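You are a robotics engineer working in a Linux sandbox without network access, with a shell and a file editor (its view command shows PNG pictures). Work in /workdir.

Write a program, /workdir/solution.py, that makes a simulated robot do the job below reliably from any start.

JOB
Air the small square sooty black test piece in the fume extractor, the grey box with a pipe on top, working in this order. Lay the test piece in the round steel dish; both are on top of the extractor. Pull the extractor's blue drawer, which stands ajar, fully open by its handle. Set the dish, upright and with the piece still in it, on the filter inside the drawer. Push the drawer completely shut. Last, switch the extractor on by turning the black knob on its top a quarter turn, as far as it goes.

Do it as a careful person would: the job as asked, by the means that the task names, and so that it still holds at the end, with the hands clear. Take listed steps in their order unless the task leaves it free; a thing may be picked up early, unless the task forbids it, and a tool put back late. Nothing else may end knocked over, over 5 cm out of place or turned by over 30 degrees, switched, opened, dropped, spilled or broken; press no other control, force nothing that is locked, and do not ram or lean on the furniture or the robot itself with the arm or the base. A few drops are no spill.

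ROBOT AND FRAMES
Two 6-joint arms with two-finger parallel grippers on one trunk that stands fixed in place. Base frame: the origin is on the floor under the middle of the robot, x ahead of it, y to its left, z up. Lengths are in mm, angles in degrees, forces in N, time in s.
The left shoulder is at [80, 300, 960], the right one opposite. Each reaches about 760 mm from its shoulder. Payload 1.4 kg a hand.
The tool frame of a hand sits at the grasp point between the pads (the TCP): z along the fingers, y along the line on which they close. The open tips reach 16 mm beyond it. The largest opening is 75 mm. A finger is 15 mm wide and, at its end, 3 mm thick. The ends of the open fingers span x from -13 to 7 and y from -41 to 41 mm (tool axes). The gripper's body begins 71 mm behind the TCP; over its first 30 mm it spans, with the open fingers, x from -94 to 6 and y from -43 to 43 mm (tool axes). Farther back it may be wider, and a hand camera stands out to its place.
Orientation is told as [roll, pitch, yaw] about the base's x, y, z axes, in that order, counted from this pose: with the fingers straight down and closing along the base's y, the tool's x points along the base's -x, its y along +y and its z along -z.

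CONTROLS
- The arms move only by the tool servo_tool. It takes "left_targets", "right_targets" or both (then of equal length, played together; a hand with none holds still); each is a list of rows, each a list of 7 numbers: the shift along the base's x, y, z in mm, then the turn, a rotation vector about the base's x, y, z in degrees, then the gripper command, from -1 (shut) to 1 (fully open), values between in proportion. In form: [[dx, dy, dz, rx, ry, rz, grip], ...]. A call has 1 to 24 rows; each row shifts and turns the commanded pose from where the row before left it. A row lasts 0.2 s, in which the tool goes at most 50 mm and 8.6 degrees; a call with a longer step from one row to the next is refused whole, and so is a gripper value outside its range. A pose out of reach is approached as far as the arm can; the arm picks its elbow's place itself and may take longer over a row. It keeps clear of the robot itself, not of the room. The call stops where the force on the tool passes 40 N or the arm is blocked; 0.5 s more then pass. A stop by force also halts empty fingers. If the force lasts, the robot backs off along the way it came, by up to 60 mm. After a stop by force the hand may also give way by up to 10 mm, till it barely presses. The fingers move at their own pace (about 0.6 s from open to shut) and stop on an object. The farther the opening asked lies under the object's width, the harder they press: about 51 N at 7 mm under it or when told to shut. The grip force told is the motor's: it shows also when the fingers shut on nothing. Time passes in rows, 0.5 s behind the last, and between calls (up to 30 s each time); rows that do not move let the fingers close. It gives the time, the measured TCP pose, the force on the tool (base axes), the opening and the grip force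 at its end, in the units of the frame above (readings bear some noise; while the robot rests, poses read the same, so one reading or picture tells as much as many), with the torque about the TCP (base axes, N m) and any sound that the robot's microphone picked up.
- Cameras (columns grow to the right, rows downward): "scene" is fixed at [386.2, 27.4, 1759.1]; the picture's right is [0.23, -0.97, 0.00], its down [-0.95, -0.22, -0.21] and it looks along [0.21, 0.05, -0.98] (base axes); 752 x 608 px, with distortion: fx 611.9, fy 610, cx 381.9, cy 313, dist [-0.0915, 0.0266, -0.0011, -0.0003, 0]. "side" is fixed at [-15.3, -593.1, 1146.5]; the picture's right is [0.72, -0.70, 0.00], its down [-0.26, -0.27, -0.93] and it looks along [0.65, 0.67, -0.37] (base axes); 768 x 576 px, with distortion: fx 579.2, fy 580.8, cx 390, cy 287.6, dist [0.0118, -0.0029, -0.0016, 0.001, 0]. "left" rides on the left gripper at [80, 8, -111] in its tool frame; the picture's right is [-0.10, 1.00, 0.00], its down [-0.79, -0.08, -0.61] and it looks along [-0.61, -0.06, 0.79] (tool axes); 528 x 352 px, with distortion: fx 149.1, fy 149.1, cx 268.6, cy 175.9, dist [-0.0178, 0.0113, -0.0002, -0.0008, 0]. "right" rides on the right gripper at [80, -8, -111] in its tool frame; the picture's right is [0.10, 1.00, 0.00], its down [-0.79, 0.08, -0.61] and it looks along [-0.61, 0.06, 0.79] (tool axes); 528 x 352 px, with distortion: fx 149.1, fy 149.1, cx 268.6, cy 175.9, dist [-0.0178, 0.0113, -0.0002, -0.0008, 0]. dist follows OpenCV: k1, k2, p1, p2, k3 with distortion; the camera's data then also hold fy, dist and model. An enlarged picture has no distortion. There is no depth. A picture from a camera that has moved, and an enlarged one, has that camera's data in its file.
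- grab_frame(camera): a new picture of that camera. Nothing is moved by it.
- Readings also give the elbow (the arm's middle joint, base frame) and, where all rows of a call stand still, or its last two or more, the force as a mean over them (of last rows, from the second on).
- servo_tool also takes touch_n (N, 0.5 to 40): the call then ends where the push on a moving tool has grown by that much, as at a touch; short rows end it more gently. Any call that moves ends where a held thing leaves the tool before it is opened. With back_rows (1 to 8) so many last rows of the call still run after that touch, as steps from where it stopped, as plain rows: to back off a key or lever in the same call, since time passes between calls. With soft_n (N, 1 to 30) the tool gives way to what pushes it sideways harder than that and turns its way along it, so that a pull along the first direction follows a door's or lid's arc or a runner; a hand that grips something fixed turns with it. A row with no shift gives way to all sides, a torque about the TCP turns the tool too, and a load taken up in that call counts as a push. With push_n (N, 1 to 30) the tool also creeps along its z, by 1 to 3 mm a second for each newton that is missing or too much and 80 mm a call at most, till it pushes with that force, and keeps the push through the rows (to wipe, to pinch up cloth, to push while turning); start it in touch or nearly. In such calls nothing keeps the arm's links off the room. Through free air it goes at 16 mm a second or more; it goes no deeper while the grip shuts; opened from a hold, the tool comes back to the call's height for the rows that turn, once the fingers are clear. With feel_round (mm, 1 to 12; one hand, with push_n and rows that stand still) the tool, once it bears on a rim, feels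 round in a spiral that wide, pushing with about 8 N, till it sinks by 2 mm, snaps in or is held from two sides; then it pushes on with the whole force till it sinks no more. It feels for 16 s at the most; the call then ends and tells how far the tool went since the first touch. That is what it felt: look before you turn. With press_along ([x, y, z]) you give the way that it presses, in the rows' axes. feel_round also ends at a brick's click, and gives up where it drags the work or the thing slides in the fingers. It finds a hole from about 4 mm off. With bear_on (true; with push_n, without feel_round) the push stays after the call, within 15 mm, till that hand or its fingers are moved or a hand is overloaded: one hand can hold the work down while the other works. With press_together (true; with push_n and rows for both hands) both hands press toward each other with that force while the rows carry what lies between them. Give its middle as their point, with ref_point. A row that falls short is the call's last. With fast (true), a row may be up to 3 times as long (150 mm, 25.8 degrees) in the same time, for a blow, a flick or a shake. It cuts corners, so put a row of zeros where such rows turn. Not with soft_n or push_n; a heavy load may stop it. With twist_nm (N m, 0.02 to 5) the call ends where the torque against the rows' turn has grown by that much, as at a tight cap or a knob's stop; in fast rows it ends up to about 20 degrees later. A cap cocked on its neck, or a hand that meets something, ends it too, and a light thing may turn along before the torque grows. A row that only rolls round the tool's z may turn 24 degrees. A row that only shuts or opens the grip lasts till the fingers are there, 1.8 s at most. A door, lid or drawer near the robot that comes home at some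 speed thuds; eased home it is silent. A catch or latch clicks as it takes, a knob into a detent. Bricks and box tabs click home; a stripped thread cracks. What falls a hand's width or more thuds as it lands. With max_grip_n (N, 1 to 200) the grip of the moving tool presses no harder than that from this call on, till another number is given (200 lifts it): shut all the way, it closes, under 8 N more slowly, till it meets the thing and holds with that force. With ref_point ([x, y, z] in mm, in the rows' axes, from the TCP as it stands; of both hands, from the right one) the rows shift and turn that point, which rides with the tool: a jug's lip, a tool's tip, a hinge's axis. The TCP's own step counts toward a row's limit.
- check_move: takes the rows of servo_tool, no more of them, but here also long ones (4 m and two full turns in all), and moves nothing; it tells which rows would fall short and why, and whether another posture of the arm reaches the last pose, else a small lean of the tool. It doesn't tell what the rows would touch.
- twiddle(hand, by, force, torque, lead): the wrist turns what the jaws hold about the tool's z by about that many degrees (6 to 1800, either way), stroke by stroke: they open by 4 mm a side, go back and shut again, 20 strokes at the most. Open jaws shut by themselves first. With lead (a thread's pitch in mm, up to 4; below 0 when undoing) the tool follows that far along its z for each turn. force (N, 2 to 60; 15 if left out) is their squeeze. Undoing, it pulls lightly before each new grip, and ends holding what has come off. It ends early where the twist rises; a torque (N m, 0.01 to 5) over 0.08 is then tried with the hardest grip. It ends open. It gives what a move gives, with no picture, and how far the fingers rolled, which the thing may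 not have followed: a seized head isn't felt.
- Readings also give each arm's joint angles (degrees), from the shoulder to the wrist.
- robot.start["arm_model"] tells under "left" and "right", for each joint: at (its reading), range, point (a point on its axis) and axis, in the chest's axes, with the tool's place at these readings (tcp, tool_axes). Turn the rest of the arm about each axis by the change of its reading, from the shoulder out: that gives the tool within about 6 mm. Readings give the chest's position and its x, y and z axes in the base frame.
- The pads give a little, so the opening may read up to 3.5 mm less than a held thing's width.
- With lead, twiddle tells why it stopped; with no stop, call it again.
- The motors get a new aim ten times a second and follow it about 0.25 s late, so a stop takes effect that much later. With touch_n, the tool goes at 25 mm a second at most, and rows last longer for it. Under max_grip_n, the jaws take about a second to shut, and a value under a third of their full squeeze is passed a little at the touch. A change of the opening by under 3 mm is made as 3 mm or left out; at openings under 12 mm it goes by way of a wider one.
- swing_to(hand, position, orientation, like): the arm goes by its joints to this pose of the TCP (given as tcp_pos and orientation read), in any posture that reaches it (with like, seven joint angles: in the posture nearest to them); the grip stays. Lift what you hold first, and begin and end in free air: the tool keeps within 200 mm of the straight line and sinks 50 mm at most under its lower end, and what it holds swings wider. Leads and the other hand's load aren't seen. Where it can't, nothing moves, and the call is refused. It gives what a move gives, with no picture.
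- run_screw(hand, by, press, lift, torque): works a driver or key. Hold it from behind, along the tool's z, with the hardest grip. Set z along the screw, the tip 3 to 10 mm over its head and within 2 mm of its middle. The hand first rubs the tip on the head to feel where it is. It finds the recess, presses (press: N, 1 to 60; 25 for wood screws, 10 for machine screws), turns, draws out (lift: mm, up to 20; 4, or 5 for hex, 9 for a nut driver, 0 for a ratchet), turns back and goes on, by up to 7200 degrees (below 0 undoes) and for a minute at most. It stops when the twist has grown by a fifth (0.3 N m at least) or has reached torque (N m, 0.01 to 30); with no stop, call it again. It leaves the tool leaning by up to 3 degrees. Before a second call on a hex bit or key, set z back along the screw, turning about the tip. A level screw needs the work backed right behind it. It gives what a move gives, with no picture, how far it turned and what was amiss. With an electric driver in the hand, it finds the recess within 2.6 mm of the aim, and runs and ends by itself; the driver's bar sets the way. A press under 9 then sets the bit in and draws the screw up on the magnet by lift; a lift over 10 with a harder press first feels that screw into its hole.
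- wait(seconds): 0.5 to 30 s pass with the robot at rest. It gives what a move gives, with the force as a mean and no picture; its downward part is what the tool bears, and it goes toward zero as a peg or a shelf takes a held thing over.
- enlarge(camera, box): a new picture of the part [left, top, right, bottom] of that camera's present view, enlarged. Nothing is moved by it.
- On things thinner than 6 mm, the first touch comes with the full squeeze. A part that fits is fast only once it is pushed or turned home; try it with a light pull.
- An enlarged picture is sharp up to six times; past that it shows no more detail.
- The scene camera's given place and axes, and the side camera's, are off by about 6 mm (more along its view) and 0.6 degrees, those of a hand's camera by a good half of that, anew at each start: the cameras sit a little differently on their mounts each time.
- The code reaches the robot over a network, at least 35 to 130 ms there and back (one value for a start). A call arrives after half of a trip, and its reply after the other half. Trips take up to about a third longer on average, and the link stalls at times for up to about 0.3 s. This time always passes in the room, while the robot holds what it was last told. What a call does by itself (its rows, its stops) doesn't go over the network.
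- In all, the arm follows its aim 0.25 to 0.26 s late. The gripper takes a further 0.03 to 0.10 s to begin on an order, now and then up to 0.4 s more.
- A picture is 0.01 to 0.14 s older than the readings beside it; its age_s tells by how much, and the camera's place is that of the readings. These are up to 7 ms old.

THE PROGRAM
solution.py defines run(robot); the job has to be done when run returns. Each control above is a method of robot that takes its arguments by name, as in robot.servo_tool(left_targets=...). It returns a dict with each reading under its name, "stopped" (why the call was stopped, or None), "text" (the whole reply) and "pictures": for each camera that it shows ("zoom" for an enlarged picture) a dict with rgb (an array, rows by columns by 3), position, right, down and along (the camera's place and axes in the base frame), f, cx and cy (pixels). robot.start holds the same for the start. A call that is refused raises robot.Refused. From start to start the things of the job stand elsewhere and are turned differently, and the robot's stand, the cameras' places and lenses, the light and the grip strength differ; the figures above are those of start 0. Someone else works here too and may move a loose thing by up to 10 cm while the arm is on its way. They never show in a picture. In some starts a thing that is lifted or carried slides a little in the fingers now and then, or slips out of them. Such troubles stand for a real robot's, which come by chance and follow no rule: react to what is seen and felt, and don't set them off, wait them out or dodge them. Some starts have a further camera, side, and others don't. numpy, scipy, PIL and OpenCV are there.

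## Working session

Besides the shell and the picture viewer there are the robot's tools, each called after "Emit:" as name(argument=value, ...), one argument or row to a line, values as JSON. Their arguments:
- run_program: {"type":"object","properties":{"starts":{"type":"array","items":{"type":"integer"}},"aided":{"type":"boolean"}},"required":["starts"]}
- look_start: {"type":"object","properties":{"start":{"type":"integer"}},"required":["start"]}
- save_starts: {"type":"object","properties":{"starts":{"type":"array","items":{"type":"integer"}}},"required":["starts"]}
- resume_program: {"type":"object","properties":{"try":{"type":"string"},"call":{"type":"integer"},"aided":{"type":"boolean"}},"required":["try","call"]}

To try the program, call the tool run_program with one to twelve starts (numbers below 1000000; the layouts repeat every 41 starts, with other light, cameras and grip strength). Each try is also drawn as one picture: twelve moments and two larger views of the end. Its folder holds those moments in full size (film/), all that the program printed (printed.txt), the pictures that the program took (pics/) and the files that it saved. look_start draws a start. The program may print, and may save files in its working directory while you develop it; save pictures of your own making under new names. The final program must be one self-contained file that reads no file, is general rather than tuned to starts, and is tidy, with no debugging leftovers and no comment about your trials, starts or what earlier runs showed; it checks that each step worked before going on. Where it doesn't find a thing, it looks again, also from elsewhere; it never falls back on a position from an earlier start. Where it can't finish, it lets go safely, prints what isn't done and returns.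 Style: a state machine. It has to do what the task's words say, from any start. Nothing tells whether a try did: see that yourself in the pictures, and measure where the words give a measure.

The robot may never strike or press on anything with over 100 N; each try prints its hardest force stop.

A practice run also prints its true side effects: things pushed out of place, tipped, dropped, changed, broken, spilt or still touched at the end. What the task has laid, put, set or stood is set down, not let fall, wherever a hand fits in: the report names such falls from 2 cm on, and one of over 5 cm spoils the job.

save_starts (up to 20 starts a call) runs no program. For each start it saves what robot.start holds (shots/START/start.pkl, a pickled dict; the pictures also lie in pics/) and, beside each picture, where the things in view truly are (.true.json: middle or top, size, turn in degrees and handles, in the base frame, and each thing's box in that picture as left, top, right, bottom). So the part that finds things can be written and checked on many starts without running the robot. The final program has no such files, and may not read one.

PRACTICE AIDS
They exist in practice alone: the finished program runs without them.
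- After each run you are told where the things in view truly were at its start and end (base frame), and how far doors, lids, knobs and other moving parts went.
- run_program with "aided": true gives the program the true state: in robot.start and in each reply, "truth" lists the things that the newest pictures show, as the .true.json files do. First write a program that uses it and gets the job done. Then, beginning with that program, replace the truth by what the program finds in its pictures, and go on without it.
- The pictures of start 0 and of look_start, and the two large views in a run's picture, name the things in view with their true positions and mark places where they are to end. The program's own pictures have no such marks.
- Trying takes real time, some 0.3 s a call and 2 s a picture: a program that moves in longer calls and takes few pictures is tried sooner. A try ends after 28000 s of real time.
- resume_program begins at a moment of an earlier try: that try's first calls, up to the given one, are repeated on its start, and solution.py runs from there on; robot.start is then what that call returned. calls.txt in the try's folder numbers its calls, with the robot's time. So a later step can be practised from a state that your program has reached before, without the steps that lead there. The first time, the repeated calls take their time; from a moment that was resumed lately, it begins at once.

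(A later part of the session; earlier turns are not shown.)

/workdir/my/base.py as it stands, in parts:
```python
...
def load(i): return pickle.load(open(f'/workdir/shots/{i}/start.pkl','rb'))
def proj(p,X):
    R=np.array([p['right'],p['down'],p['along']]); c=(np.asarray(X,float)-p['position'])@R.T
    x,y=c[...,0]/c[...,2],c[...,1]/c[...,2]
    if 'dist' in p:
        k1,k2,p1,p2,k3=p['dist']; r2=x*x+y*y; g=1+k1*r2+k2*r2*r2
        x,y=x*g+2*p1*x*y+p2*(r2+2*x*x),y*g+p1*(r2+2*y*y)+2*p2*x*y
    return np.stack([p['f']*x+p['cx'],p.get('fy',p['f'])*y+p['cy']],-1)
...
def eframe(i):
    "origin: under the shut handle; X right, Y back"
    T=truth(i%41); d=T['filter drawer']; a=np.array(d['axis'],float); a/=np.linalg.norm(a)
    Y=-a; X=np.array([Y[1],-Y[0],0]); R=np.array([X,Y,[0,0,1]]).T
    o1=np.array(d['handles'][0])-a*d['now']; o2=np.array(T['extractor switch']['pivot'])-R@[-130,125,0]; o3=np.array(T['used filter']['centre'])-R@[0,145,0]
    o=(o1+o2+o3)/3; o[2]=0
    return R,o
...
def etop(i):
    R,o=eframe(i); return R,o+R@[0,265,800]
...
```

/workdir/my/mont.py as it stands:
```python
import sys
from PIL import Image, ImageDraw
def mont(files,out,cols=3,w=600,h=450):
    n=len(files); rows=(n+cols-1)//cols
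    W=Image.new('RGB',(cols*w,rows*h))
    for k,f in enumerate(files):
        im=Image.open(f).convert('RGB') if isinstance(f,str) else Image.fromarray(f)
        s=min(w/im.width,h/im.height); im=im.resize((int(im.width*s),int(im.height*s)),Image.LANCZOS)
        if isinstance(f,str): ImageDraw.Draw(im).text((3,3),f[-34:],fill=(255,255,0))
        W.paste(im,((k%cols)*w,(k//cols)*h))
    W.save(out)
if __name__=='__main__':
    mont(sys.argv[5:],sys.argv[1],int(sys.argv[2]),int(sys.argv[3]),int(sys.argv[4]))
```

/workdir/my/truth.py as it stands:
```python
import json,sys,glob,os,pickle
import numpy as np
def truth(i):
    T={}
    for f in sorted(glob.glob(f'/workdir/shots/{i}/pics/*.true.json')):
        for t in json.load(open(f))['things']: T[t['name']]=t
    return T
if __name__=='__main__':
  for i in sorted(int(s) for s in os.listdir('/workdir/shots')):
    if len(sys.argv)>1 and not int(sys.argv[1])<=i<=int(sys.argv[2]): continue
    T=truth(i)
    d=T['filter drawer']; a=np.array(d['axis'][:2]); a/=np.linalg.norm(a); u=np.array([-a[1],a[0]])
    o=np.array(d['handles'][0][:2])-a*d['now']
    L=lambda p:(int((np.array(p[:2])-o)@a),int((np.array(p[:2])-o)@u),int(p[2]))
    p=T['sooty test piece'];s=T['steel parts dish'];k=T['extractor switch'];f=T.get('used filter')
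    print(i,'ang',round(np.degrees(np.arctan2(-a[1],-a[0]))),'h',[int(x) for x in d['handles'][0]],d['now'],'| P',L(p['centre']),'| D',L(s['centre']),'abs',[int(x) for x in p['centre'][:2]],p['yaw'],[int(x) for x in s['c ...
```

View /workdir/my/s.png

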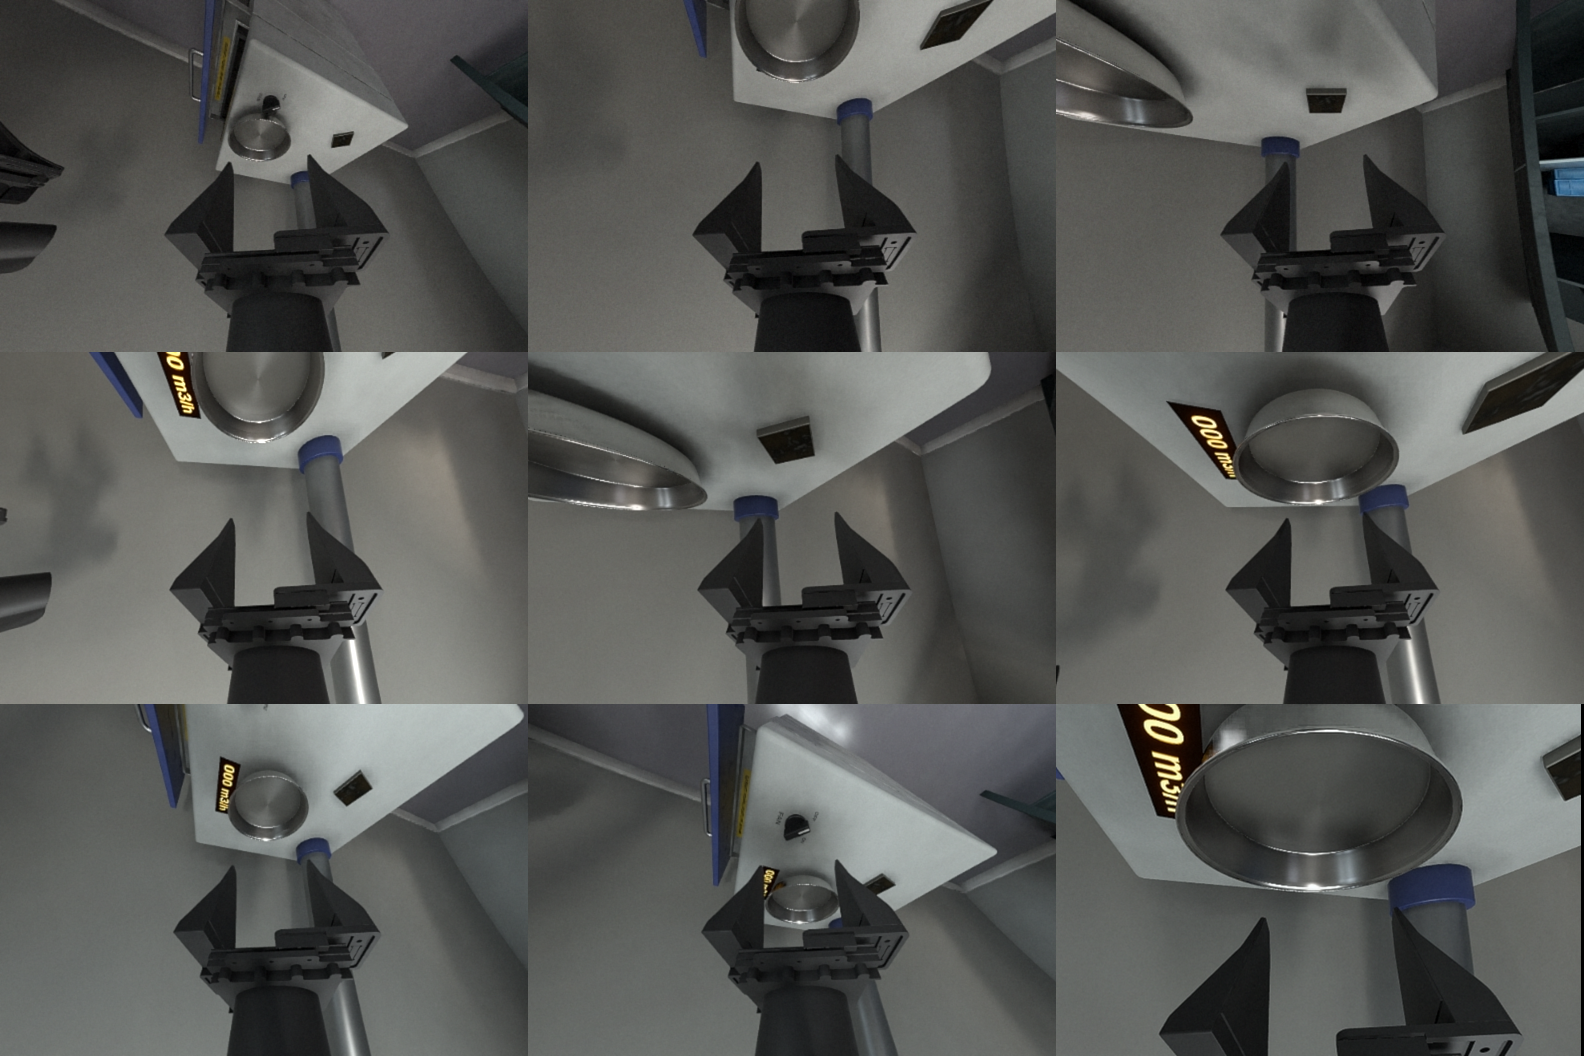

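```bash
cd /workdir; cat > src/a_geom.py <<'E'
"""Air a test piece in a fume extractor.

Lengths are in mm and angles in degrees. A pose is a 4 x 4 matrix. Things are placed in the
extractor's frame: origin in the middle of its top, x to its right, y to its back, z up.
"""
import itertools
from collections import namedtuple

import cv2
import numpy as np
from scipy.optimize import least_squares
from scipy.spatial.transform import Rotation

# ---------------------------------------------------------------------------- sizes of things

TOP_HEIGHT = 800.0
TOP_HALF = 210.0
HEAD_DEPTH = 100.0
HEAD_ROUNDING = 8.0
WALL_X = 245.0
PIPE_AT = (120.0, 120.0)
PIPE_RADIUS, COLLAR_RADIUS, COLLAR_HEIGHT = 40.0, 50.0, 40.0
DISPLAY_AT, DISPLAY_HALF = (20.0, -150.0, 0.5), (55.0, 15.0)
NOTICE_AT, NOTICE_HALF = (0.0, -210.5, -50.0), (100.0, 15.0)
KNOB_AT = (-130.0, -140.0, 0.0)
KNOB_RADIUS, KNOB_FOOT, KNOB_HEIGHT, RIDGE_HALF = 16.0, 8.0, 26.0, (17.0, 5.0)
KNOB_OFF, KNOB_ON = 135.0, 45.0
FRONT_AT, FRONT_HALF = (0.0, -217.0, -176.0), (199.0, 8.0, 78.0)
HANDLE_AT, HANDLE_HALF, HANDLE_RADIUS = (0.0, -265.0, -170.0), 70.0, 6.0
DRAWER_TRAVEL = 300.0
FILTER_TOP, FILTER_HALF = (0.0, -60.0, -191.0), (140.0, 110.0)
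PIECE_HALF = (25.0, 25.0, 4.0)
DISH_RADIUS, DISH_FOOT_RADIUS, DISH_HEIGHT, DISH_FLOOR = 72.0, 60.0, 40.0, 3.0

X, Y, Z = np.eye(3)


# ---------------------------------------------------------------------------------- geometry

def rot(axes, *angles):
    return Rotation.from_euler(axes, angles if len(angles) > 1 else angles[0], degrees=True).as_matrix()


def pose(position=(0, 0, 0), rotation=None):
    matrix = np.eye(4)
    matrix[:3, 3] = position
    if rotation is not None:
        matrix[:3, :3] = rotation
    return matrix


def inv(a):
    return pose(-a[:3, 3] @ a[:3, :3], a[:3, :3].T)


def apply(a, points):
    return np.asarray(points, float) @ a[:3, :3].T + a[:3, 3]


def nudge(six):
    """The pose given by a shift and a rotation vector."""
    return pose(six[:3], Rotation.from_rotvec(np.array(six[3:], float), degrees=True).as_matrix())


def difference(a, b):
    """The shift and the rotation vector that take pose a to pose b."""
    turn = Rotation.from_matrix(b[:3, :3] @ a[:3, :3].T).as_rotvec(degrees=True)
    return np.r_[b[:3, 3] - a[:3, 3], turn]


def yaw_of(a):
    return np.degrees(np.arctan2(a[1, 0], a[0, 0]))


def tilt_of(a):
    return np.degrees(np.arccos(np.clip(a[2, 2], -1, 1)))


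def wrap(angle, period=360.0):
    return (angle + period / 2) % period - period / 2


def unit(v):
    return v / np.maximum(np.linalg.norm(v, axis=-1, keepdims=True), 1e-9)


class Box:
    """A block between two corners of a frame."""

    def __init__(self, low, high, frame=None):
        self.low, self.high = np.minimum(low, high).astype(float), np.maximum(low, high).astype(float)
        self.frame = np.eye(4) if frame is None else frame

    def distance(self, points):
        local = apply(inv(self.frame), points)
        beyond = np.maximum(self.low - local, local - self.high)
        return np.linalg.norm(np.maximum(beyond, 0), axis=-1) + np.minimum(beyond.max(-1), 0)

    def hides(self, eye, points, margin=0.0):
        start = apply(inv(self.frame), eye)
        way = apply(inv(self.frame), points) - start + 1e-9
        a, b = (self.low - margin - start) / way, (self.high + margin - start) / way
        return np.maximum(np.minimum(a, b).max(-1), 0) < np.minimum(np.maximum(a, b).min(-1), 1)


class Drum:
    """A cylinder round the z axis of a frame."""

    def __init__(self, radius, bottom, top, frame):
        self.radius, self.bottom, self.top, self.frame = radius, bottom, top, frame

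    def distance(self, points):
        local = apply(inv(self.frame), points)
        aside = np.hypot(local[..., 0], local[..., 1]) - self.radius
        above = np.maximum(self.bottom - local[..., 2], local[..., 2] - self.top)
        return np.hypot(np.maximum(aside, 0), np.maximum(above, 0)) + np.minimum(np.maximum(aside, above), 0)

    def hides(self, eye, points, margin=0.0):
        start = apply(inv(self.frame), eye)
        way = apply(inv(self.frame), points) - start + 1e-9
        a, b = (self.bottom - margin - start[2]) / way[..., 2], (self.top + margin - start[2]) / way[..., 2]
        first, last = np.maximum(np.minimum(a, b), 0), np.minimum(np.maximum(a, b), 1)
        nearest = np.clip(-(way[..., :2] @ start[:2]) / (way[..., :2] ** 2).sum(-1), first, last)
        aside = np.linalg.norm(start[:2] + nearest[..., None] * way[..., :2], axis=-1)
        return (first < last) & (aside < self.radius + margin)


E
cat > src/b_kin.py <<'E'
# -------------------------------------------------------------------------------- kinematics

FINGERS_DOWN = np.diag([-1.0, 1.0, -1.0])
ARM_BASE = {"left": np.array([60.0, 300.0, 960.0]), "right": np.array([60.0, -300.0, 960.0])}
SHOULDER_OUT, UPPER_ARM, FOREARM, FOREARM_BEND, WRIST_LINK = 20.0, 264.0, 252.2, 13.75, 74.0
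WRIST_IN_TOOL = np.array([-44.0, 0.0, -166.2])
JOINT_LOW = np.array([-140.0, -80.0, 30.0, -84.0, -80.0, -113.0])
JOINT_HIGH = np.array([140.0, 113.0, 168.0, 84.0, 80.0, 113.0])
WIDEST = 75.0


def joints_of(reply, side):
    """The six joint angles, signed alike for both arms."""
    j = reply[side + "_joint angles"]
    sign = 1 if side == "left" else -1
    return np.array([-sign * j[0], j[1], j[3], j[4], sign * (j[5] - 90), sign * j[6]])


def tool_of(reply, side):
    return pose(reply[side + "_tcp_pos"], rot("xyz", *reply[side + "_orientation"]) @ FINGERS_DOWN)


def skeleton(side, q):
    """Shoulder, elbow and the two wrist joints in the base frame."""
    heading = np.radians(q[0])
    slopes = np.radians([90, q[1], q[1] + q[2] - FOREARM_BEND, q[1] + q[2] + q[3]])
    links = np.c_[np.sin(slopes) * np.cos(heading), np.sin(slopes) * np.sin(heading), np.cos(slopes)]
    return ARM_BASE[side] + np.cumsum(links * np.c_[[SHOULDER_OUT, UPPER_ARM, FOREARM, WRIST_LINK]], axis=0)


def forward(side, q):
    rotation = rot("ZYX", q[0], q[1] + q[2] + q[3] - 180, q[4]) @ rot("z", q[5]) @ FINGERS_DOWN
    return pose(skeleton(side, q)[3] - rotation @ WRIST_IN_TOOL, rotation)


def backward(side, tool):
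    """Joint angles for a tool pose in the base frame, or None beyond the arm's length."""
    wrist = apply(tool, WRIST_IN_TOOL) - ARM_BASE[side]
    heading = np.degrees(np.arctan2(wrist[1], wrist[0]))
    m = rot("z", -heading) @ tool[:3, :3] @ FINGERS_DOWN
    slope = np.pi + np.arctan2(m[0, 2], m[2, 2])
    out = np.hypot(wrist[0], wrist[1]) - SHOULDER_OUT - WRIST_LINK * np.sin(slope)
    up = wrist[2] - WRIST_LINK * np.cos(slope)
    cosine = (out ** 2 + up ** 2 - UPPER_ARM ** 2 - FOREARM ** 2) / (2 * UPPER_ARM * FOREARM)
    if abs(cosine) > 1:
        return None
    bend = np.arccos(cosine)
    lean = np.arctan2(out, up) - np.arctan2(FOREARM * np.sin(bend), UPPER_ARM + FOREARM * cosine)
    elbow = bend + np.radians(FOREARM_BEND)
    sway, roll = -np.arcsin(np.clip(m[1, 2], -1, 1)), np.arctan2(m[1, 0], m[1, 1])
    return np.r_[heading, np.degrees([lean, elbow, slope - lean - elbow, sway, roll])]


def joint_room(q):
    """How far the nearest joint is from the end of its useful range."""
    return -np.inf if q is None else min((q - JOINT_LOW).min(), (JOINT_HIGH - q).min())


def hand_boxes(tool, opening):
    boxes = [Box((-96, -44, -88), (8, 44, -54), tool), Box((-92, -29, -195), (-15, 29, -88), tool)]
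    for sign in (-1, 1):
        for low, high, back, thick in ((-3, 16, -18, 6), (-25, -3, -38, 14), (-40, -25, -54, 19), (-66, -40, -96, 22)):
            boxes.append(Box((back, sign * opening / 2, low), (7, sign * (opening / 2 + thick), high), tool))
    return boxes


def arm_drums(side, q, base):
    points = apply(base, skeleton(side, q))
    drums = []
    for a, b, radius in zip(points, points[1:], (48, 48, 58)):
        frame = pose(a, Rotation.align_vectors([b - a], [Z])[0].as_matrix())
        drums.append(Drum(radius, -40, np.linalg.norm(b - a) + 40, frame))
    return drums


E
cat > src/c_vision.py <<'E'
# ---------------------------------------------------------------------------------- outlines
# An outline is an array with one row for each sample of an edge: its point, its direction, a
# direction toward its inner side, the channel that shows it, the sign of the step from the outer
# to the inner side (0: either), and its weight.

DARK, LIGHT, EITHER, BLUE, YELLOW = (0, -1), (0, 1), (0, 0), (1, 1), (1, -1)
POINT, ALONG, INWARD, CHANNEL, SIGN, WEIGHT = slice(0, 3), slice(3, 6), slice(6, 9), 9, 10, 11


def samples(points, along, inward, look, weight):
    rows = np.empty((len(points), 12))
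    rows[:, POINT], rows[:, ALONG], rows[:, INWARD], rows[:, CHANNEL:] = points, along, inward, (*look, weight)
    return rows


def line(a, b, inward, look, count, weight=1.0):
    a, b = np.asarray(a, float), np.asarray(b, float)
    return samples(a + np.c_[np.linspace(0.08, 0.92, count)] * (b - a), unit(b - a), inward, look, weight)


def ring(centre, radius, look, count, weight=1.0):
    angles = np.arange(count) * 2 * np.pi / count
    out = np.c_[np.cos(angles), np.sin(angles), np.zeros(count)]
    return samples(centre + radius * out, np.cross(Z, out), -out, look, weight)


def facing(rows, eye, slope=0.0):
    """Which samples of a ring lie on the side of its wall that the eye sees from outside."""
    return ((-rows[:, INWARD] - slope * Z) * unit(eye - rows[:, POINT])).sum(1) > 0.03


def patch(centre, u, v, look, spacing):
    return [line(centre + s * a - b, centre + s * a + b, -s * unit(a), look, int(2 * np.linalg.norm(b) / spacing) + 2)
            for a, b in ((u, v), (v, u)) for s in (-1, 1)]


def rod(a, b, radius, eye, look, count, weight=1.0):
    a, b = np.asarray(a, float), np.asarray(b, float)
    aside = unit(np.cross(b - a, eye - a))
    return [line(a + s * radius * aside, b + s * radius * aside, -s * aside, look, count, weight) for s in (-1, 1)]


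def block(centre, half, rounding, eye, look, spacing, crease=0.0, underside=True):
    """The silhouette of a block with rounded edges, and the creases round its top with their weight."""
    edges, axes = [], np.eye(3)
    for (i, j, k), si, sj in itertools.product(((0, 1, 2), (0, 2, 1), (1, 2, 0)), (-1, 1), (-1, 1)):
        first, second, reach = si * axes[i], sj * axes[j], (half[k] - rounding) * axes[k]
        core = centre + (half[i] - rounding) * first + (half[j] - rounding) * second
        shown = [(eye - core) @ normal > rounding for normal in (first, second)]
        count = int(2 * half[k] / spacing) + 1
        if second[2] < 0 and not underside or count < 3:
            continue
        if shown[0] != shown[1]:
            out = unit(np.cross(reach, eye - core))
            out *= np.sign(out @ (first + second))
            middle = core + rounding * out
            edges.append(line(middle - reach, middle + reach, -out, EITHER if crease and k == 2 else look, count))
        elif crease and shown[0] and second[2] > 0:
            middle = core + rounding * unit(first + second)
            edges.append(line(middle - reach, middle + reach, second - first, LIGHT, count, crease))
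    return edges


def extractor_outline(eye):
    edges = block(-HEAD_DEPTH / 2 * Z, (TOP_HALF, TOP_HALF, HEAD_DEPTH / 2), HEAD_ROUNDING, eye, LIGHT, 12,
                  crease=0.25, underside=False)
    pipe = np.r_[PIPE_AT, 0]
    edges += rod(pipe + 60 * Z, pipe + 320 * Z, PIPE_RADIUS, eye, EITHER, 10, 0.3)
    if eye[2] > 5:
        foot = ring(pipe, COLLAR_RADIUS, BLUE, 36)
        edges += patch(np.array(DISPLAY_AT), DISPLAY_HALF[0] * X, DISPLAY_HALF[1] * Y, DARK, 8)
        edges += [foot[facing(foot, eye)], *rod(pipe + 4 * Z, pipe + (COLLAR_HEIGHT - 4) * Z, COLLAR_RADIUS, eye, BLUE, 5)]
    if unit(eye - NOTICE_AT)[1] < -0.2:
        edges += patch(np.array(NOTICE_AT), NOTICE_HALF[0] * X, NOTICE_HALF[1] * Z, YELLOW, 14)
    return np.vstack(edges)


def drawer_outline(eye):
    bar = (HANDLE_HALF - 12) * X
    return np.vstack(block(np.array(FRONT_AT), FRONT_HALF, 3.0, eye, BLUE, 5 if abs(eye[1] - FRONT_AT[1]) < 0 else 12)
                     + rod(HANDLE_AT - bar, HANDLE_AT + bar, HANDLE_RADIUS, eye, EITHER, 8, 0.3))


def piece_outline(eye):
    return np.vstack(block(PIECE_HALF[2] * Z, PIECE_HALF, 0.8, eye, DARK, 5.5))


def dish_outline(eye):
    rim = ring(DISH_HEIGHT * Z, DISH_RADIUS, DARK, 72)
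    near = facing(rim, eye, 0.25)
    rim[near, SIGN], rim[near, WEIGHT] = 0, 0.5
    foot = ring(2 * Z, DISH_FOOT_RADIUS, LIGHT, 40, 0.3)
    return np.vstack([rim, foot[facing(foot, eye, 0.6)]])


def knob_outline(eye):
    half = (*RIDGE_HALF, (KNOB_HEIGHT - KNOB_FOOT) / 2)
    ridge = np.vstack(block((KNOB_FOOT + half[2]) * Z, half, 2.0, eye, DARK, 3.0, underside=False))
    foot, shoulder = ring(0 * Z, KNOB_RADIUS, DARK, 24), ring(KNOB_FOOT * Z, KNOB_RADIUS, DARK, 24)
    disc = np.vstack([foot[facing(foot, eye)], shoulder[~facing(shoulder, eye)]])
    sight = ridge[:, POINT] - eye
    behind = eye + sight * np.c_[(KNOB_FOOT - eye[2]) / sight[:, 2]]
    on_disc = np.hypot(behind[:, 0], behind[:, 1]) < KNOB_RADIUS
    ridge[on_disc, SIGN], ridge[on_disc, WEIGHT] = 0, 0.3
    covered = Box((-half[0], -half[1], KNOB_FOOT), (half[0], half[1], KNOB_HEIGHT)).hides(eye, disc[:, POINT], 1.0)
    return np.vstack([ridge, disc[~covered]])


OUTLINES = {"extractor": extractor_outline, "drawer": drawer_outline, "piece": piece_outline,
            "dish": dish_outline, "knob": knob_outline}


def solids(name, place):
    """The bodies of a thing that block the view."""
    if name == "extractor":
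        inner, pipe = TOP_HALF - 4, pose(np.r_[PIPE_AT, 0])
        return [Box((-inner, -inner, -TOP_HEIGHT), (inner, inner, -4)), Drum(PIPE_RADIUS - 3, 0, 1500, pipe),
                Drum(COLLAR_RADIUS - 3, 0, COLLAR_HEIGHT, pipe)]
    if name == "drawer":
        return [Box(np.subtract(FRONT_AT, FRONT_HALF) + 2, np.add(FRONT_AT, FRONT_HALF) - 2, place)]
    if name == "dish":
        return [Drum(DISH_RADIUS + 3, 0, DISH_HEIGHT + 2, place)]
    if name == "knob":
        return [Drum(KNOB_RADIUS + 2, 0, KNOB_HEIGHT, place)]
    return [Box((-27, -27, 0), (27, 27, 9), place)]


# ---------------------------------------------------------------------------------- pictures

Fit = namedtuple("Fit", "camera places support seen information")


class View:
    """A picture with its camera's pose in the extractor's frame and the robot's parts that block it."""

    def __init__(self, picture, camera, screens=()):
        self.camera, self.screens = camera, list(screens)
        self.focal = np.array([picture["f"], picture.get("fy", picture["f"])])
        self.centre = np.array([picture["cx"], picture["cy"]])
        self.distortion = picture.get("dist", np.zeros(5))
        self.rgb = picture["rgb"]
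        rgb = cv2.GaussianBlur(np.asarray(picture["rgb"], np.float32), (0, 0), 0.7)
        grey = rgb.mean(2)
        rgb /= np.median((rgb[::4, ::4] + 1) / (grey[::4, ::4, None] + 1), axis=(0, 1))
        self.channels = np.dstack([grey, rgb[..., 2] - (rgb[..., 0] + rgb[..., 1]) / 2])
        self.size = np.array(grey.shape[::-1])

    def project(self, points, camera=None):
        local = apply(inv(self.camera if camera is None else camera), points)
        flat = np.clip(local[..., :2] / np.maximum(local[..., 2:], 1e-3), -2.5, 2.5)
        x, y = flat[..., 0], flat[..., 1]
        k1, k2, p1, p2, k3 = self.distortion
        r2 = x * x + y * y
        gain = np.maximum(1 + r2 * (k1 + r2 * (k2 + r2 * k3)), 0.8)
        bent = np.stack([x * gain + 2 * p1 * x * y + p2 * (r2 + 2 * x * x),
                         y * gain + 2 * p2 * x * y + p1 * (r2 + 2 * y * y)], -1)
        return bent * self.focal + self.centre

    def read(self, pixels):
        flat = np.clip(pixels.reshape(-1, 2), 0, self.size - 1.001)
        (column, row), (right, down) = flat.astype(int).T, (flat % 1).T[..., None]
        image = self.channels
        upper = image[row, column] * (1 - right) + image[row, column + 1] * right
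        lower = image[row + 1, column] * (1 - right) + image[row + 1, column + 1] * right
        return (upper * (1 - down) + lower * down).reshape(pixels.shape)

    def shows(self, points, bodies=(), camera=None):
        """Which points lie in the picture with nothing in front of them."""
        camera = self.camera if camera is None else camera
        pixels = self.project(points, camera)
        clear = ((pixels > 3) & (pixels < self.size - 4)).all(-1)
        as_told = apply(self.camera @ inv(camera), points)
        for screen in self.screens:
            clear &= ~screen.hides(self.camera[:3, 3], as_told, 4.0)
        for body in bodies:
            clear &= ~body.hides(camera[:3, 3], points)
        return clear

    def normals(self, rows, place, camera=None):
        """The pixels of an outline's samples and their unit normals toward the inner side."""
        pixels, ahead, inner = (self.project(apply(place, rows[:, POINT] + step), camera)
                                for step in (0, rows[:, ALONG], rows[:, INWARD]))
        normals = unit((ahead - pixels)[:, ::-1] * (1, -1))
        return pixels, normals * np.c_[np.sign((normals * (inner - pixels)).sum(1))]

    def steps(self, rows, pixels, normals, reach, keep):
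        """The offsets and strengths of the likeliest edges along each normal."""
        offsets = np.arange(-reach - 3, reach + 4.0)
        grid = pixels[:, None] + offsets[:, None] * normals[:, None]
        aside = (normals[:, ::-1] * (1.2, -1.2))[:, None]
        both = (self.read(grid) + self.read(grid + aside) + self.read(grid - aside)) / 3
        profile = np.where(np.c_[rows[:, CHANNEL]] > 0, both[..., 1], both[..., 0])
        slope, sign = np.gradient(profile, axis=1), np.c_[rows[:, SIGN]]
        slope = np.where(sign == 0, np.abs(slope), slope * sign)
        level = cv2.blur(both[..., 0], (7, 1))[:, 3:-3] + 25
        before, here, after = slope[:, 2:-4], slope[:, 3:-3], slope[:, 4:-2]
        contrast = np.where((here > before) & (here >= after), np.maximum(here / level - 0.008, 0), 0)
        fine = offsets[3:-3] + np.clip((after - before) / np.maximum(2 * (2 * here - before - after), 1e-6), -1, 1)
        best = np.argsort(-contrast, axis=1)[:, :keep]
        contrast = np.take_along_axis(contrast, best, 1)
        return np.take_along_axis(fine, best, 1), contrast / (contrast + 0.015)

    def outlines(self, places, camera):
        """The samples of each thing's outline that this view can show."""
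        shown = {}
        for name, place in places.items():
            rows = OUTLINES[name](apply(inv(place), camera[:3, 3]))
            bodies = [body for other in places if other != name or name == "extractor"
                      for body in solids(other, places[other])]
            shown[name] = rows[self.shows(apply(place, rows[:, POINT]), bodies, camera)]
        return shown

    def fit(self, places, spreads, pivot=None):
        """Move the camera and the things until their outlines lie on the picture's edges.

        spreads holds six standard deviations for each thing that may move, in its own axes, and for
        "camera", in the axes of pivot.
        """
        pivot = self.camera if pivot is None else pivot
        free = [(name, axis) for name in spreads for axis in range(6) if spreads[name][axis] > 0]

        def poses(state):
            moves = {name: np.zeros(6) for name in ("camera", *places)}
            for (name, axis), value in zip(free, state):
                moves[name][axis] = value * spreads[name][axis]
            return (pivot @ nudge(moves["camera"]) @ inv(pivot) @ self.camera,
                    {name: places[name] @ nudge(moves[name]) for name in places})

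        def pixels_at(state):
            camera, moved = poses(state)
            return self.project(np.vstack([apply(moved[name], shown[name][:, POINT]) for name in places]), camera)

        state, prior, chance = np.zeros(len(free)), np.eye(len(free)), np.random.default_rng(0)
        for scatter, tries in ((1.2, 96), (0.35, 32), (0.08, 8), (0, 1), (0, 1)):
            camera, moved = poses(state)
            shown = self.outlines(moved, camera)
            rows = np.vstack(list(shown.values()))
            if len(rows) < 10:
                return Fit(self.camera, places, dict.fromkeys(places, 0.0), dict.fromkeys(places, 0), None)
            pixels, normals = map(np.vstack, zip(*(self.normals(shown[name], moved[name], camera) for name in places)))
            slopes = np.stack([((pixels_at(state + 0.01 * e) - pixels) * normals).sum(1) * 100 for e in prior], 1)
            doubt = scatter * np.linalg.norm(slopes, axis=1)
            reach = int(np.clip(2.5 * np.percentile(doubt, 80), 4, 70))
            offsets, strengths = self.steps(rows, pixels, normals, reach, 5 if scatter else 3)
            points = np.vstack([apply(moved[name], shown[name][:, POINT]) for name in places])
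            sharp = np.hypot(0.6, 0.6 * self.focal[0] / apply(inv(camera), points)[:, 2])
            moves = scatter * chance.standard_normal((tries, len(free)))
            moves[0] = 0
            for share in (0.4, 0.3, 0.2, 0.15, 0.1, 0.07, 0.05, 0.05):
                blur = np.hypot(sharp, share * doubt)
                misses = offsets - (moves @ slopes.T)[..., None]
                votes = strengths * np.exp(-0.5 * (misses / np.c_[blur]) ** 2)
                total = votes.sum(-1)
                weights = rows[:, WEIGHT] * total / (total + 0.1) / blur ** 2
                pull = (weights * (votes * misses).sum(-1) / (total + 1e-9)) @ slopes - state - moves
                curvature = (slopes.T * weights[:, None]) @ slopes + prior
                moves = moves + np.linalg.solve(curvature, pull[..., None])[..., 0]
            best = np.argmax(votes.max(-1) @ rows[:, WEIGHT] - 0.5 * ((state + moves) ** 2).sum(1))
            state = state + moves[best]

        owners = np.repeat(list(places), [len(shown[name]) for name in places])
        matched = votes[best].max(-1) * rows[:, WEIGHT]
        support = {name: matched[owners == name].sum() / max(rows[owners == name, WEIGHT].sum(), 1) for name in places}
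        self.last = (rows, owners, pixels, normals, misses[best], votes[best], points)
        count = sum(name == "camera" for name, _ in free)
        information = None
        if count == 6:
            index = [k for k, (name, _) in enumerate(free) if name == "camera"]
            scale = np.outer(spreads["camera"], spreads["camera"])
            information = (np.linalg.inv(np.linalg.inv(curvature[best])[np.ix_(index, index)]) - np.eye(6)) / scale
        return Fit(*poses(state), support, {name: len(shown[name]) for name in places}, information)


def camera_of(picture):
    axes = np.array([picture["right"], picture["down"], picture["along"]]).T
    return pose(picture["position"], Rotation.from_matrix(axes).as_matrix())


E
cat > my/dev.py <<'E'
import sys,glob,pickle,time
sys.path.insert(0,'/workdir/my')
from base import load,etop,truth
from mont import mont
for f in sorted(glob.glob('/workdir/src/[a-y]_*.py')): exec(compile(open(f).read(),f,'exec'))
np.set_printoptions(precision=1,suppress=True,linewidth=220)
def true_places(i,T=None):
    R,o=etop(i); E=pose(o,R); T=T or truth(i%41); P={'extractor':np.eye(4),'drawer':pose((0,-T['filter drawer']['now'],0)),'knob':pose(KNOB_AT,rot('z',KNOB_OFF))}
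    p=T['sooty test piece']; P['piece']=inv(E)@pose(np.array(p['centre'])-4*Z,rot('z',p['yaw']))
    p=T['steel parts dish']; P['dish']=pose(apply(inv(E),np.array(p['centre'])-21*Z))
    return E,P
def draw(v,s=2,crop=None):
    rows,owners,pixels,normals,misses,votes,points=v.last
    im=cv2.resize((255*(v.rgb/255.)**.7).astype(np.uint8),None,fx=s,fy=s,interpolation=cv2.INTER_CUBIC)
    for p,g in zip(pixels,votes.max(1)):
        cv2.circle(im,tuple(np.round(((p+.5)*s-.5)*8).astype(int)),8,(0,255,0) if g>.3 else (255,0,0),-1,cv2.LINE_AA,3)
    return im if crop is None else im[crop[1]*s:crop[3]*s,crop[0]*s:crop[2]*s]
def sup(f): return ' '.join(f"{n[:2]}{f.support[n]:.2f}/{f.seen[n]}" for n in f.support)
E
cat > my/t1.py <<'E'
from dev import *
ims=[];res={}
for s in (0,4,15,7):
    E,P=true_places(s); D=pickle.load(open(f'runs/005_start{s}/data.pkl','rb')); res[s]=[]
    for k,(r,a,b) in enumerate(D):
        tool=inv(E)@tool_of(r,'left'); v=View(a,inv(E)@camera_of(a),hand_boxes(tool,75))
        t=time.time(); f=v.fit(P,{'camera':[8,8,8,3,3,3]},tool); t=time.time()-t
        true=f.camera@inv(v.camera)@tool
        res[s].append((joints_of(r,'left'),tool_of(r,'left'),E@true,f))
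        if s in(0,15): print(s,k,joints_of(r,'left').round(),difference(np.eye(4),inv(tool)@true),sup(f),round(t,1))
        if (s,k) in((0,1),(4,6),(4,11),(15,14)): ims.append(draw(v,3,(110,0,420,230)))
pickle.dump({s:[x[:3]+(x[3].support,x[3].information) for x in v] for s,v in res.items()},open('my/res.pkl','wb'))
mont(ims,'my/s.png',2,800,594)
E
python3 my/t1.py
```

```text
0 0 [ -0.  -4. 111.  43.  -0.  -0.] [-2.  -5.8 -8.4  0.5 -4.2 -3.6] ex0.65/153 dr0.40/108 kn0.42/41 pi0.85/40 di0.50/69 0.2
0 1 [-19.  44.  38.  78.   0.   0.] [ 1.3 -7.8 -1.4 -0.  -4.1 -3.5] ex0.59/145 dr0.39/96 kn0.49/39 pi0.79/40 di0.44/77 0.1
0 2 [-21.  46.  37.  67.   0.   0.] [ 1.3 -6.7 -3.7  0.1 -4.  -3.4] ex0.65/157 dr0.36/74 kn0.59/39 pi0.76/40 di0.28/76 0.2
0 3 [-21.  49.  38.  48.  -0.   0.] [ -4.5 -10.5  -9.   -0.4  -3.3  -3.4] ex0.67/115 dr0.52/21 kn0.00/0 pi0.80/33 di0.46/48 0.1
0 4 [-3. 50. 38. 57.  0.  0.] [ 1.4 -2.9 -9.8  0.6 -4.4 -2.8] ex0.60/137 dr0.66/5 kn0.42/27 pi0.74/40 di0.37/77 0.1
0 5 [-3. 61. 38. 35.  0.  0.] [ -3.4  -1.1 -12.    0.9  -3.4  -3.4] ex0.72/116 dr0.00/0 kn0.00/0 pi0.87/40 di0.39/39 0.1
0 6 [-3. 63. 36. 35.  0.  0.] [ -2.9  -1.1 -12.1   0.8  -3.5  -3.4] ex0.72/116 dr0.00/0 kn0.00/0 pi0.83/40 di0.34/39 0.1
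0 7 [ -6.  64.  38.  28.   3. -52.] [  2.8   3.5 -13.8  -2.2  -3.2  -3.5] ex0.65/77 dr0.00/0 kn0.46/8 pi0.83/40 di0.62/63 0.1
0 8 [ 0. 64. 38. 28. -2. 52.] [ -4.4  -4.9 -15.1   3.   -1.3  -2.9] ex0.70/103 dr0.00/0 kn0.00/0 pi0.88/40 di0.00/0 0.1
0 9 [-7. 60. 40. 46. 21. 28.] [-4.5  2.1 -6.9  2.2 -2.1 -4.7] ex0.63/116 dr0.00/0 kn0.00/0 pi0.84/40 di0.65/20 0.1
0 10 [-17.  60.  38.  47. -21. -27.] [-0.4 -7.  -3.6 -2.  -3.9 -2.4] ex0.63/99 dr0.75/35 kn0.54/31 pi0.00/0 di0.50/75 0.1
0 11 [-21.  59.  42.  33.  -0.  -0.] [-3.1 -0.6 -9.   0.5 -3.7 -3.3] ex0.63/96 dr0.68/26 kn0.00/0 pi0.86/38 di0.39/72 0.1
0 12 [-25.  60.  40.  46.  21.  27.] [-1.  -4.4 -7.   1.4 -2.6 -4.8] ex0.64/146 dr0.46/14 kn0.69/34 pi0.90/40 di0.35/79 0.1
0 13 [-14.  58.  40.  74.  -0.  75.] [ 3.3 -1.4 -6.9  3.2  0.9 -3.7] ex0.39/137 dr0.33/50 kn0.72/33 pi0.00/0 di0.36/59 0.1
0 14 [-19.  56.  40.  74.   0.   0.] [-0.4 -6.2  1.2 -0.1 -3.5 -3.8] ex0.57/62 dr0.41/110 kn0.51/40 pi0.58/6 di0.65/27 0.1
0 15 [-23.  56.  42.  72.   1. -75.] [-4.1 -7.5  2.8 -4.2 -1.9 -4. ] ex0.71/79 dr0.61/50 kn0.47/43 pi0.00/0 di0.60/58 0.1
0 16 [-22.  58.  39.  61.  20.  39.] [ 3.9 -5.9 -6.2  2.3 -2.2 -4.8] ex0.67/136 dr0.34/20 kn0.73/33 pi0.90/17 di0.31/74 0.1
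0 17 [-19.  46.  38.  77.   0.   1.] [  1.3 -10.3  -0.3   0.1  -4.   -3.3] ex0.59/129 dr0.37/97 kn0.47/39 pi0.80/40 di0.48/77 0.1
15 0 [ 68.   0. 107.  43.  -0.  -1.] [ 3.9  0.8 -9.2 -0.2 -0.3 -1.7] ex0.68/136 dr0.00/0 kn0.00/0 pi0.85/40 di0.25/55 0.1
15 1 [26.  9. 90. 61. -0. -0.] [ 4.8 -2.5 -4.1 -0.6 -1.1 -1.6] ex0.74/164 dr0.41/90 kn0.61/43 pi0.68/40 di0.47/79 0.2
15 2 [26. 17. 83. 51.  0. -0.] [ 4.8 -2.2 -6.1 -0.7 -0.8 -1.8] ex0.70/140 dr0.52/45 kn0.00/0 pi0.67/40 di0.30/72 0.1
15 3 [26. 22. 83. 31. -0. -0.] [ 5.6 -5.4 -8.  -1.  -0.8 -1.9] ex0.71/103 dr0.68/3 kn0.00/0 pi0.49/8 di0.43/44 0.1
15 4 [43. 21. 85. 40. -0. -0.] [ 1.1 -0.1 -5.4 -0.   0.2 -2. ] ex0.68/130 dr0.00/0 kn0.00/0 pi0.77/40 di0.25/78 0.1
15 5 [ 43.  18. 112.   5.   0.   0.] [ 3.6  0.6 -7.7  0.5 -0.2 -1.7] ex0.60/97 dr0.00/0 kn0.00/0 pi0.90/40 di0.49/84 0.1
15 6 [43. 30. 97.  8. -0.  0.] [ 3.2 -0.4 -6.7  0.1 -0.1 -2. ] ex0.64/77 dr0.00/0 kn0.00/0 pi0.85/40 di0.47/48 0.1
15 7 [ 39.  27. 104.   0.   4. -51.] [ 5.6 -1.4 -9.7 -0.5  0.6 -1.8] ex0.68/84 dr0.00/0 kn0.00/0 pi0.61/40 di0.48/48 0.1
15 8 [ 48.  26. 105.  -1.  -4.  52.] [ 2.6 -1.2 -5.4  0.4 -0.  -1.6] ex0.69/87 dr0.00/0 kn0.00/0 pi0.77/40 di0.22/12 0.1
15 9 [39. 36. 81. 28. 21. 28.] [ 2.   0.2 -4.6  0.4 -0.1 -2. ] ex0.72/96 dr0.00/0 kn0.00/0 pi0.77/40 di0.36/23 0.1
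15 10 [ 30.  34.  86.  26. -21. -28.] [ 6.  -2.4 -5.5 -1.2 -0.6 -1.9] ex0.71/110 dr0.00/0 kn0.00/0 pi0.85/10 di0.46/75 0.1
15 11 [26. 28. 99.  9. -0. -0.] [ 2.4  2.  -7.1  0.  -0.3 -2.1] ex0.71/107 dr0.00/7 kn0.00/0 pi0.73/40 di0.41/76 0.1
15 12 [21. 32. 86. 26. 21. 28.] [ 1.3  1.3 -7.1  0.6 -0.  -1.8] ex0.75/116 dr0.00/0 kn0.00/0 pi0.71/40 di0.37/72 0.1
15 13 [ 32.  14. 108.  48.  -1.  73.] [ 1.  -2.  -5.3  0.9 -0.3 -1.3] ex0.72/145 dr0.17/35 kn0.63/45 pi0.92/4 di0.10/55 0.1
15 14 [25. 20. 99. 51.  0.  0.] [ 3.4 -0.8 -3.9 -0.5 -0.9 -1.9] ex0.63/95 dr0.40/98 kn0.70/40 pi0.57/14 di0.45/32 0.1
15 15 [ 18.  15. 108.  48.   1. -72.] [ 5.9 -0.7 -9.6 -0.6  0.8 -1.6] ex0.59/79 dr0.72/42 kn0.64/61 pi0.38/12 di0.40/56 0.1
15 16 [ 20.   8. 116.  34.  20.  41.] [ 3.8 -1.9 -6.3  0.5 -0.7 -2. ] ex0.72/159 dr0.38/31 kn0.71/40 pi0.86/40 di0.29/68 0.1
15 17 [25.  9. 91. 60.  0.  1.] [ 4.8 -3.  -4.  -0.6 -1.1 -1.5] ex0.76/164 dr0.39/88 kn0.63/43 pi0.70/40 di0.39/75 0.2
```

View /workdir/my/s.png

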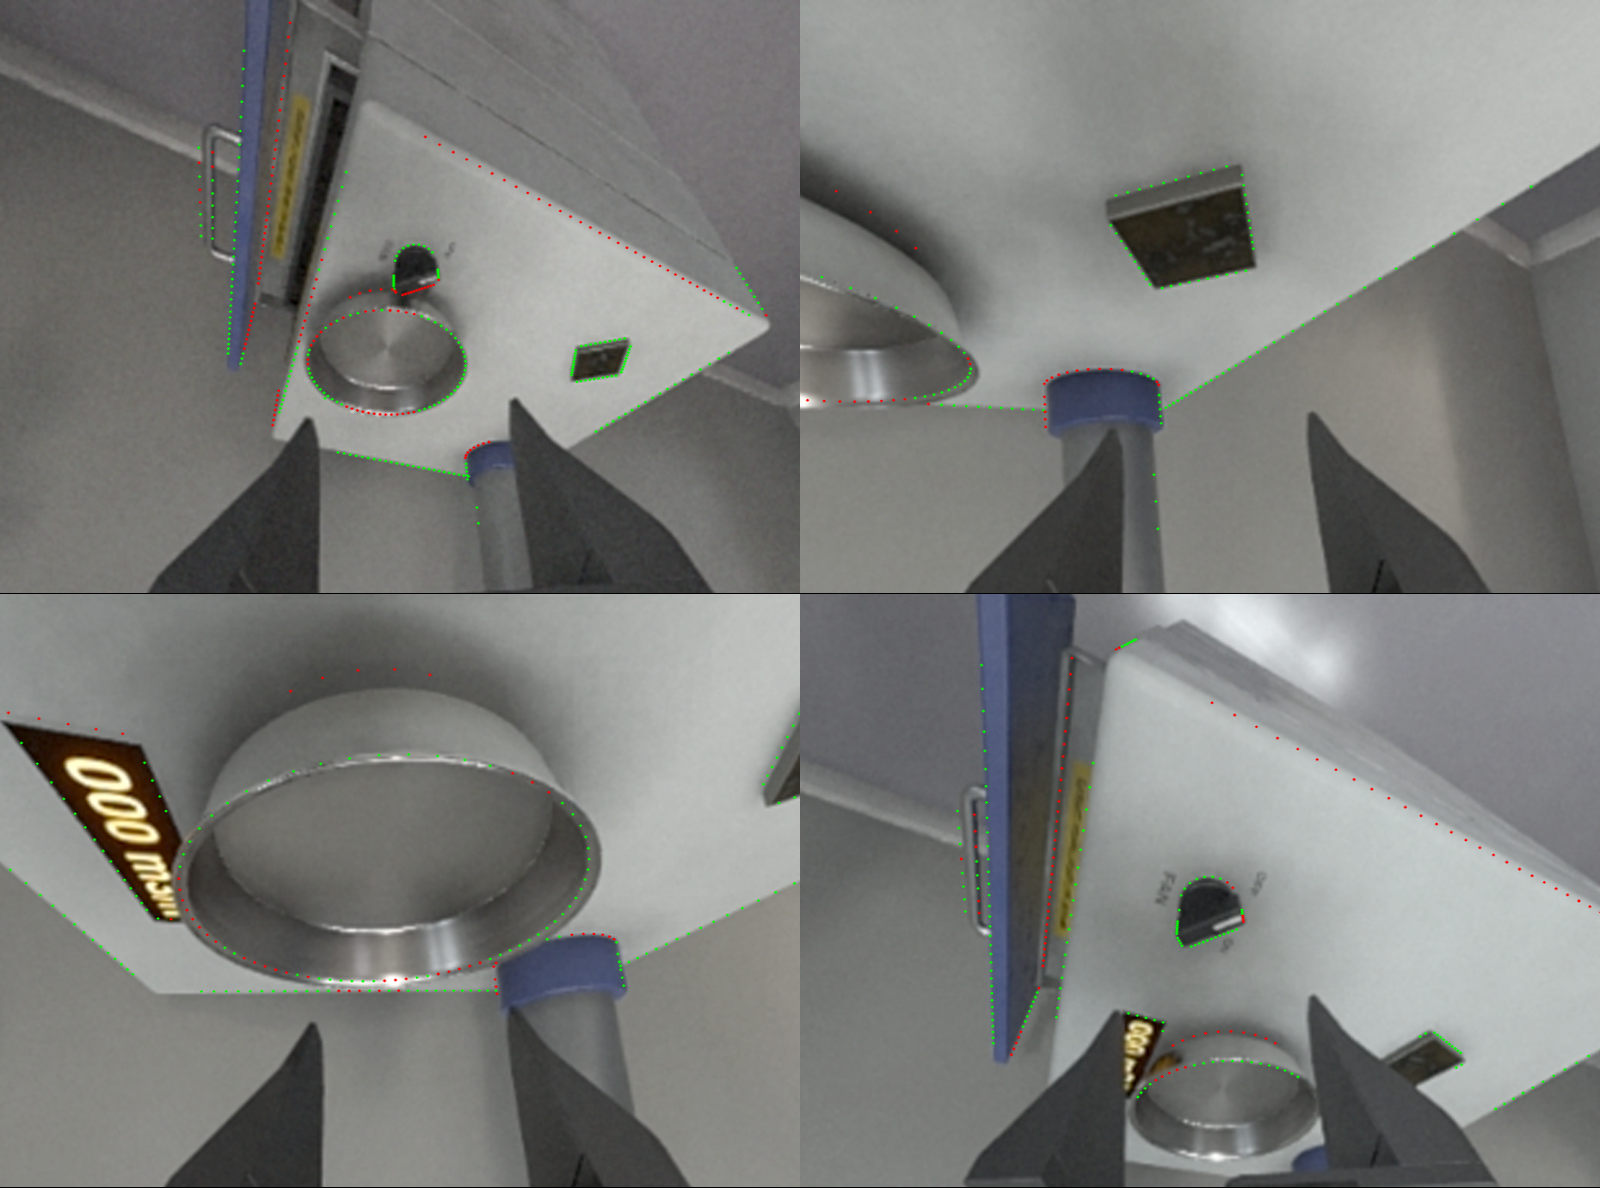

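```bash
cd /workdir; sed -i 's/= 72.0, 60.0, 40.0, 3.0/= 75.0, 55.0, 41.0, 3.0/; s/= 40.0, 50.0, 40.0/= 38.0, 48.0, 40.0/' src/a_geom.py; sed -i 's/5 if abs(eye\[1\] - FRONT_AT\[1\]) < 0 else 12/12/; s/np.linspace(0.08, 0.92, count)/np.linspace(0, 1, count + 2)[1:-1]/' src/c_vision.py
cat > my/cal.py <<'E'
import dev
from dev import *
G=dev.__dict__
views=[]
for s in (0,4,15,7):
    E,P=true_places(s); D=pickle.load(open(f'runs/005_start{s}/data.pkl','rb'))
    for k,(r,a,b) in enumerate(D):
        tool=inv(E)@tool_of(r,'left')
        for p in (a,b): views.append([View(p,inv(E)@camera_of(p),hand_boxes(tool,75)),P,{'camera':[8,8,8,3,3,3],'piece':[.5,.5,0,0,0,.3],'dish':[.5,.5,0,0,0,0]},tool])
for s in range(0,60):
    E,P=true_places(s); d=load(s)
    scr=sum([arm_drums(h,joints_of(d,h),inv(E))+hand_boxes(inv(E)@tool_of(d,h),75) for h in('left','right')],[])
    for c in('scene','side','right'):
        if c=='right': 
            tool=inv(E)@tool_of(d,c); views.append([View(d['pictures'][c],inv(E)@camera_of(d['pictures'][c]),hand_boxes(tool,75)),P,{'camera':[8,8,8,3,3,3]},tool])
        elif c in d['pictures']: views.append([View(d['pictures'][c],inv(E)@camera_of(d['pictures'][c]),scr),P,{'camera':[5,5,8,.5,.5,.5]},None])
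par=[('TOP_HALF',None),('HEAD_ROUNDING',None),('PIPE_AT',0),('PIPE_AT',1),('PIPE_RADIUS',None),('COLLAR_RADIUS',None),('DISPLAY_AT',0),('DISPLAY_AT',1),('DISPLAY_AT',2),('DISPLAY_HALF',0),('DISPLAY_HALF',1),('NOTICE_AT',1),('NOTICE_AT',2),('NOTICE_HALF',0),('NOTICE_HALF',1),('KNOB_RADIUS',None),('KNOB_FOOT',None),('KNOB_HEIGHT',None),('RIDGE_HALF',0),('RIDGE_HALF',1),('FRONT_AT',1),('FRONT_AT',2),('FRONT_HALF',0),('FRONT_HALF',1),('FRONT_HALF',2),('HANDLE_AT',1),('HANDLE_AT',2),('HANDLE_RADIUS',None),('DISH_RADIUS',None),('DISH_HEIGHT',None),('DISH_FOOT_RADIUS',None)]
def add(p,d):
    if p[1] is None: G[p[0]]+=d
    else: v=list(G[p[0]]); v[p[1]]+=d; G[p[0]]=tuple(v)
for it in range(5):
    H=np.eye(len(par))*.5; g=np.zeros(len(par)); S=[]
    for v,P,sp,piv in views:
        f=v.fit(P,sp,piv); S.append([f.support[n] if f.seen[n]>10 else np.nan for n in P])
        if f.support['extractor']<.4: continue
        def outl(): return [OUTLINES[n](apply(inv(f.places[n]),f.camera[:3,3])) for n in P]
        def pts(O): return np.vstack([apply(f.places[n],o[:,POINT]) for n,o in zip(P,O)])
        O=outl(); rows=np.vstack(O); X0=pts(O)
        m=np.concatenate([v.shows(apply(f.places[n],o[:,POINT]),[b for k in P if k!=n or n=='extractor' for b in solids(k,f.places[k])],f.camera) for n,o in zip(P,O)])
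        px,nr=map(np.vstack,zip(*(v.normals(o,f.places[n],f.camera) for n,o in zip(P,O))))
        off,st=v.steps(rows,px,nr,5,3); sg=np.hypot(.7,[2,1.5,1,.8,.8][it]*v.focal[0]/np.maximum(apply(inv(f.camera),X0)[:,2],1))
        w=st**2*np.exp(-.5*(off/sg[:,None])**2); b=w.argmax(1); r=off[np.arange(len(b)),b]; w=w.max(1)*m*rows[:,WEIGHT]/sg**2
        J=[]
        for p in par:
            add(p,1e-3); X1=pts(outl()); add(p,-1e-3)
            J.append(((v.project(X1,f.camera)-px)*nr).sum(1)*1e3 if X1.shape==X0.shape and np.abs(X1-X0).max()<.1 else np.zeros(len(px)))
        J=np.array(J).T; C=np.array([((v.project(X0,f.camera@nudge(e*1e-3))-px)*nr).sum(1)*1e3 for e in np.eye(6)]).T
        A=np.linalg.inv((C.T*w)@C+np.diag(1/np.array(sp['camera'])**2)); B=(J.T*w)@C
        H+=(J.T*w)@J-B@A@B.T; g+=(J.T*w)@r-B@A@((C.T*w)@r)
    d=np.linalg.solve(H,g)*1.4
    for p,x in zip(par,d): add(p,x)
    print(np.nanmean(S,0)*100)
print({p[0]:np.round(G[p[0]],1).tolist() for p in par})
E
time python3 my/cal.py
```

```text
[72.5 50.4 62.5 81.5 55.1]
[76.7 57.  68.8 82.5 58.5]
[76.9 58.  70.6 82.9 58.9]
[77.  58.4 70.7 83.  59. ]
[77.1 58.4 70.9 83.  59. ]
{'TOP_HALF': 210.1, 'HEAD_ROUNDING': 7.4, 'PIPE_AT': [121.3, 120.8], 'PIPE_RADIUS': 39.7, 'COLLAR_RADIUS': 49.3, 'DISPLAY_AT': [20.4, -150.6, 0.2], 'DISPLAY_HALF': [54.7, 15.7], 'NOTICE_AT': [0.0, -211.2, -50.3], 'NOTICE_HALF': [99.9, 14.9], 'KNOB_RADIUS': 15.5, 'KNOB_FOOT': 7.2, 'KNOB_HEIGHT': 24.7, 'RIDGE_HALF': [17.9, 5.2], 'FRONT_AT': [0.0, -219.0, -175.1], 'FRONT_HALF': [199.9, 6.9, 81.0], 'HANDLE_AT': [0.0, -265.9, -167.2], 'HANDLE_RADIUS': 3.2, 'DISH_RADIUS': 74.2, 'DISH_HEIGHT': 42.2, 'DISH_FOOT_RADIUS': 53.0}
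real	7m47.722s
user	7m41.578s
sys	0m6.114s
```

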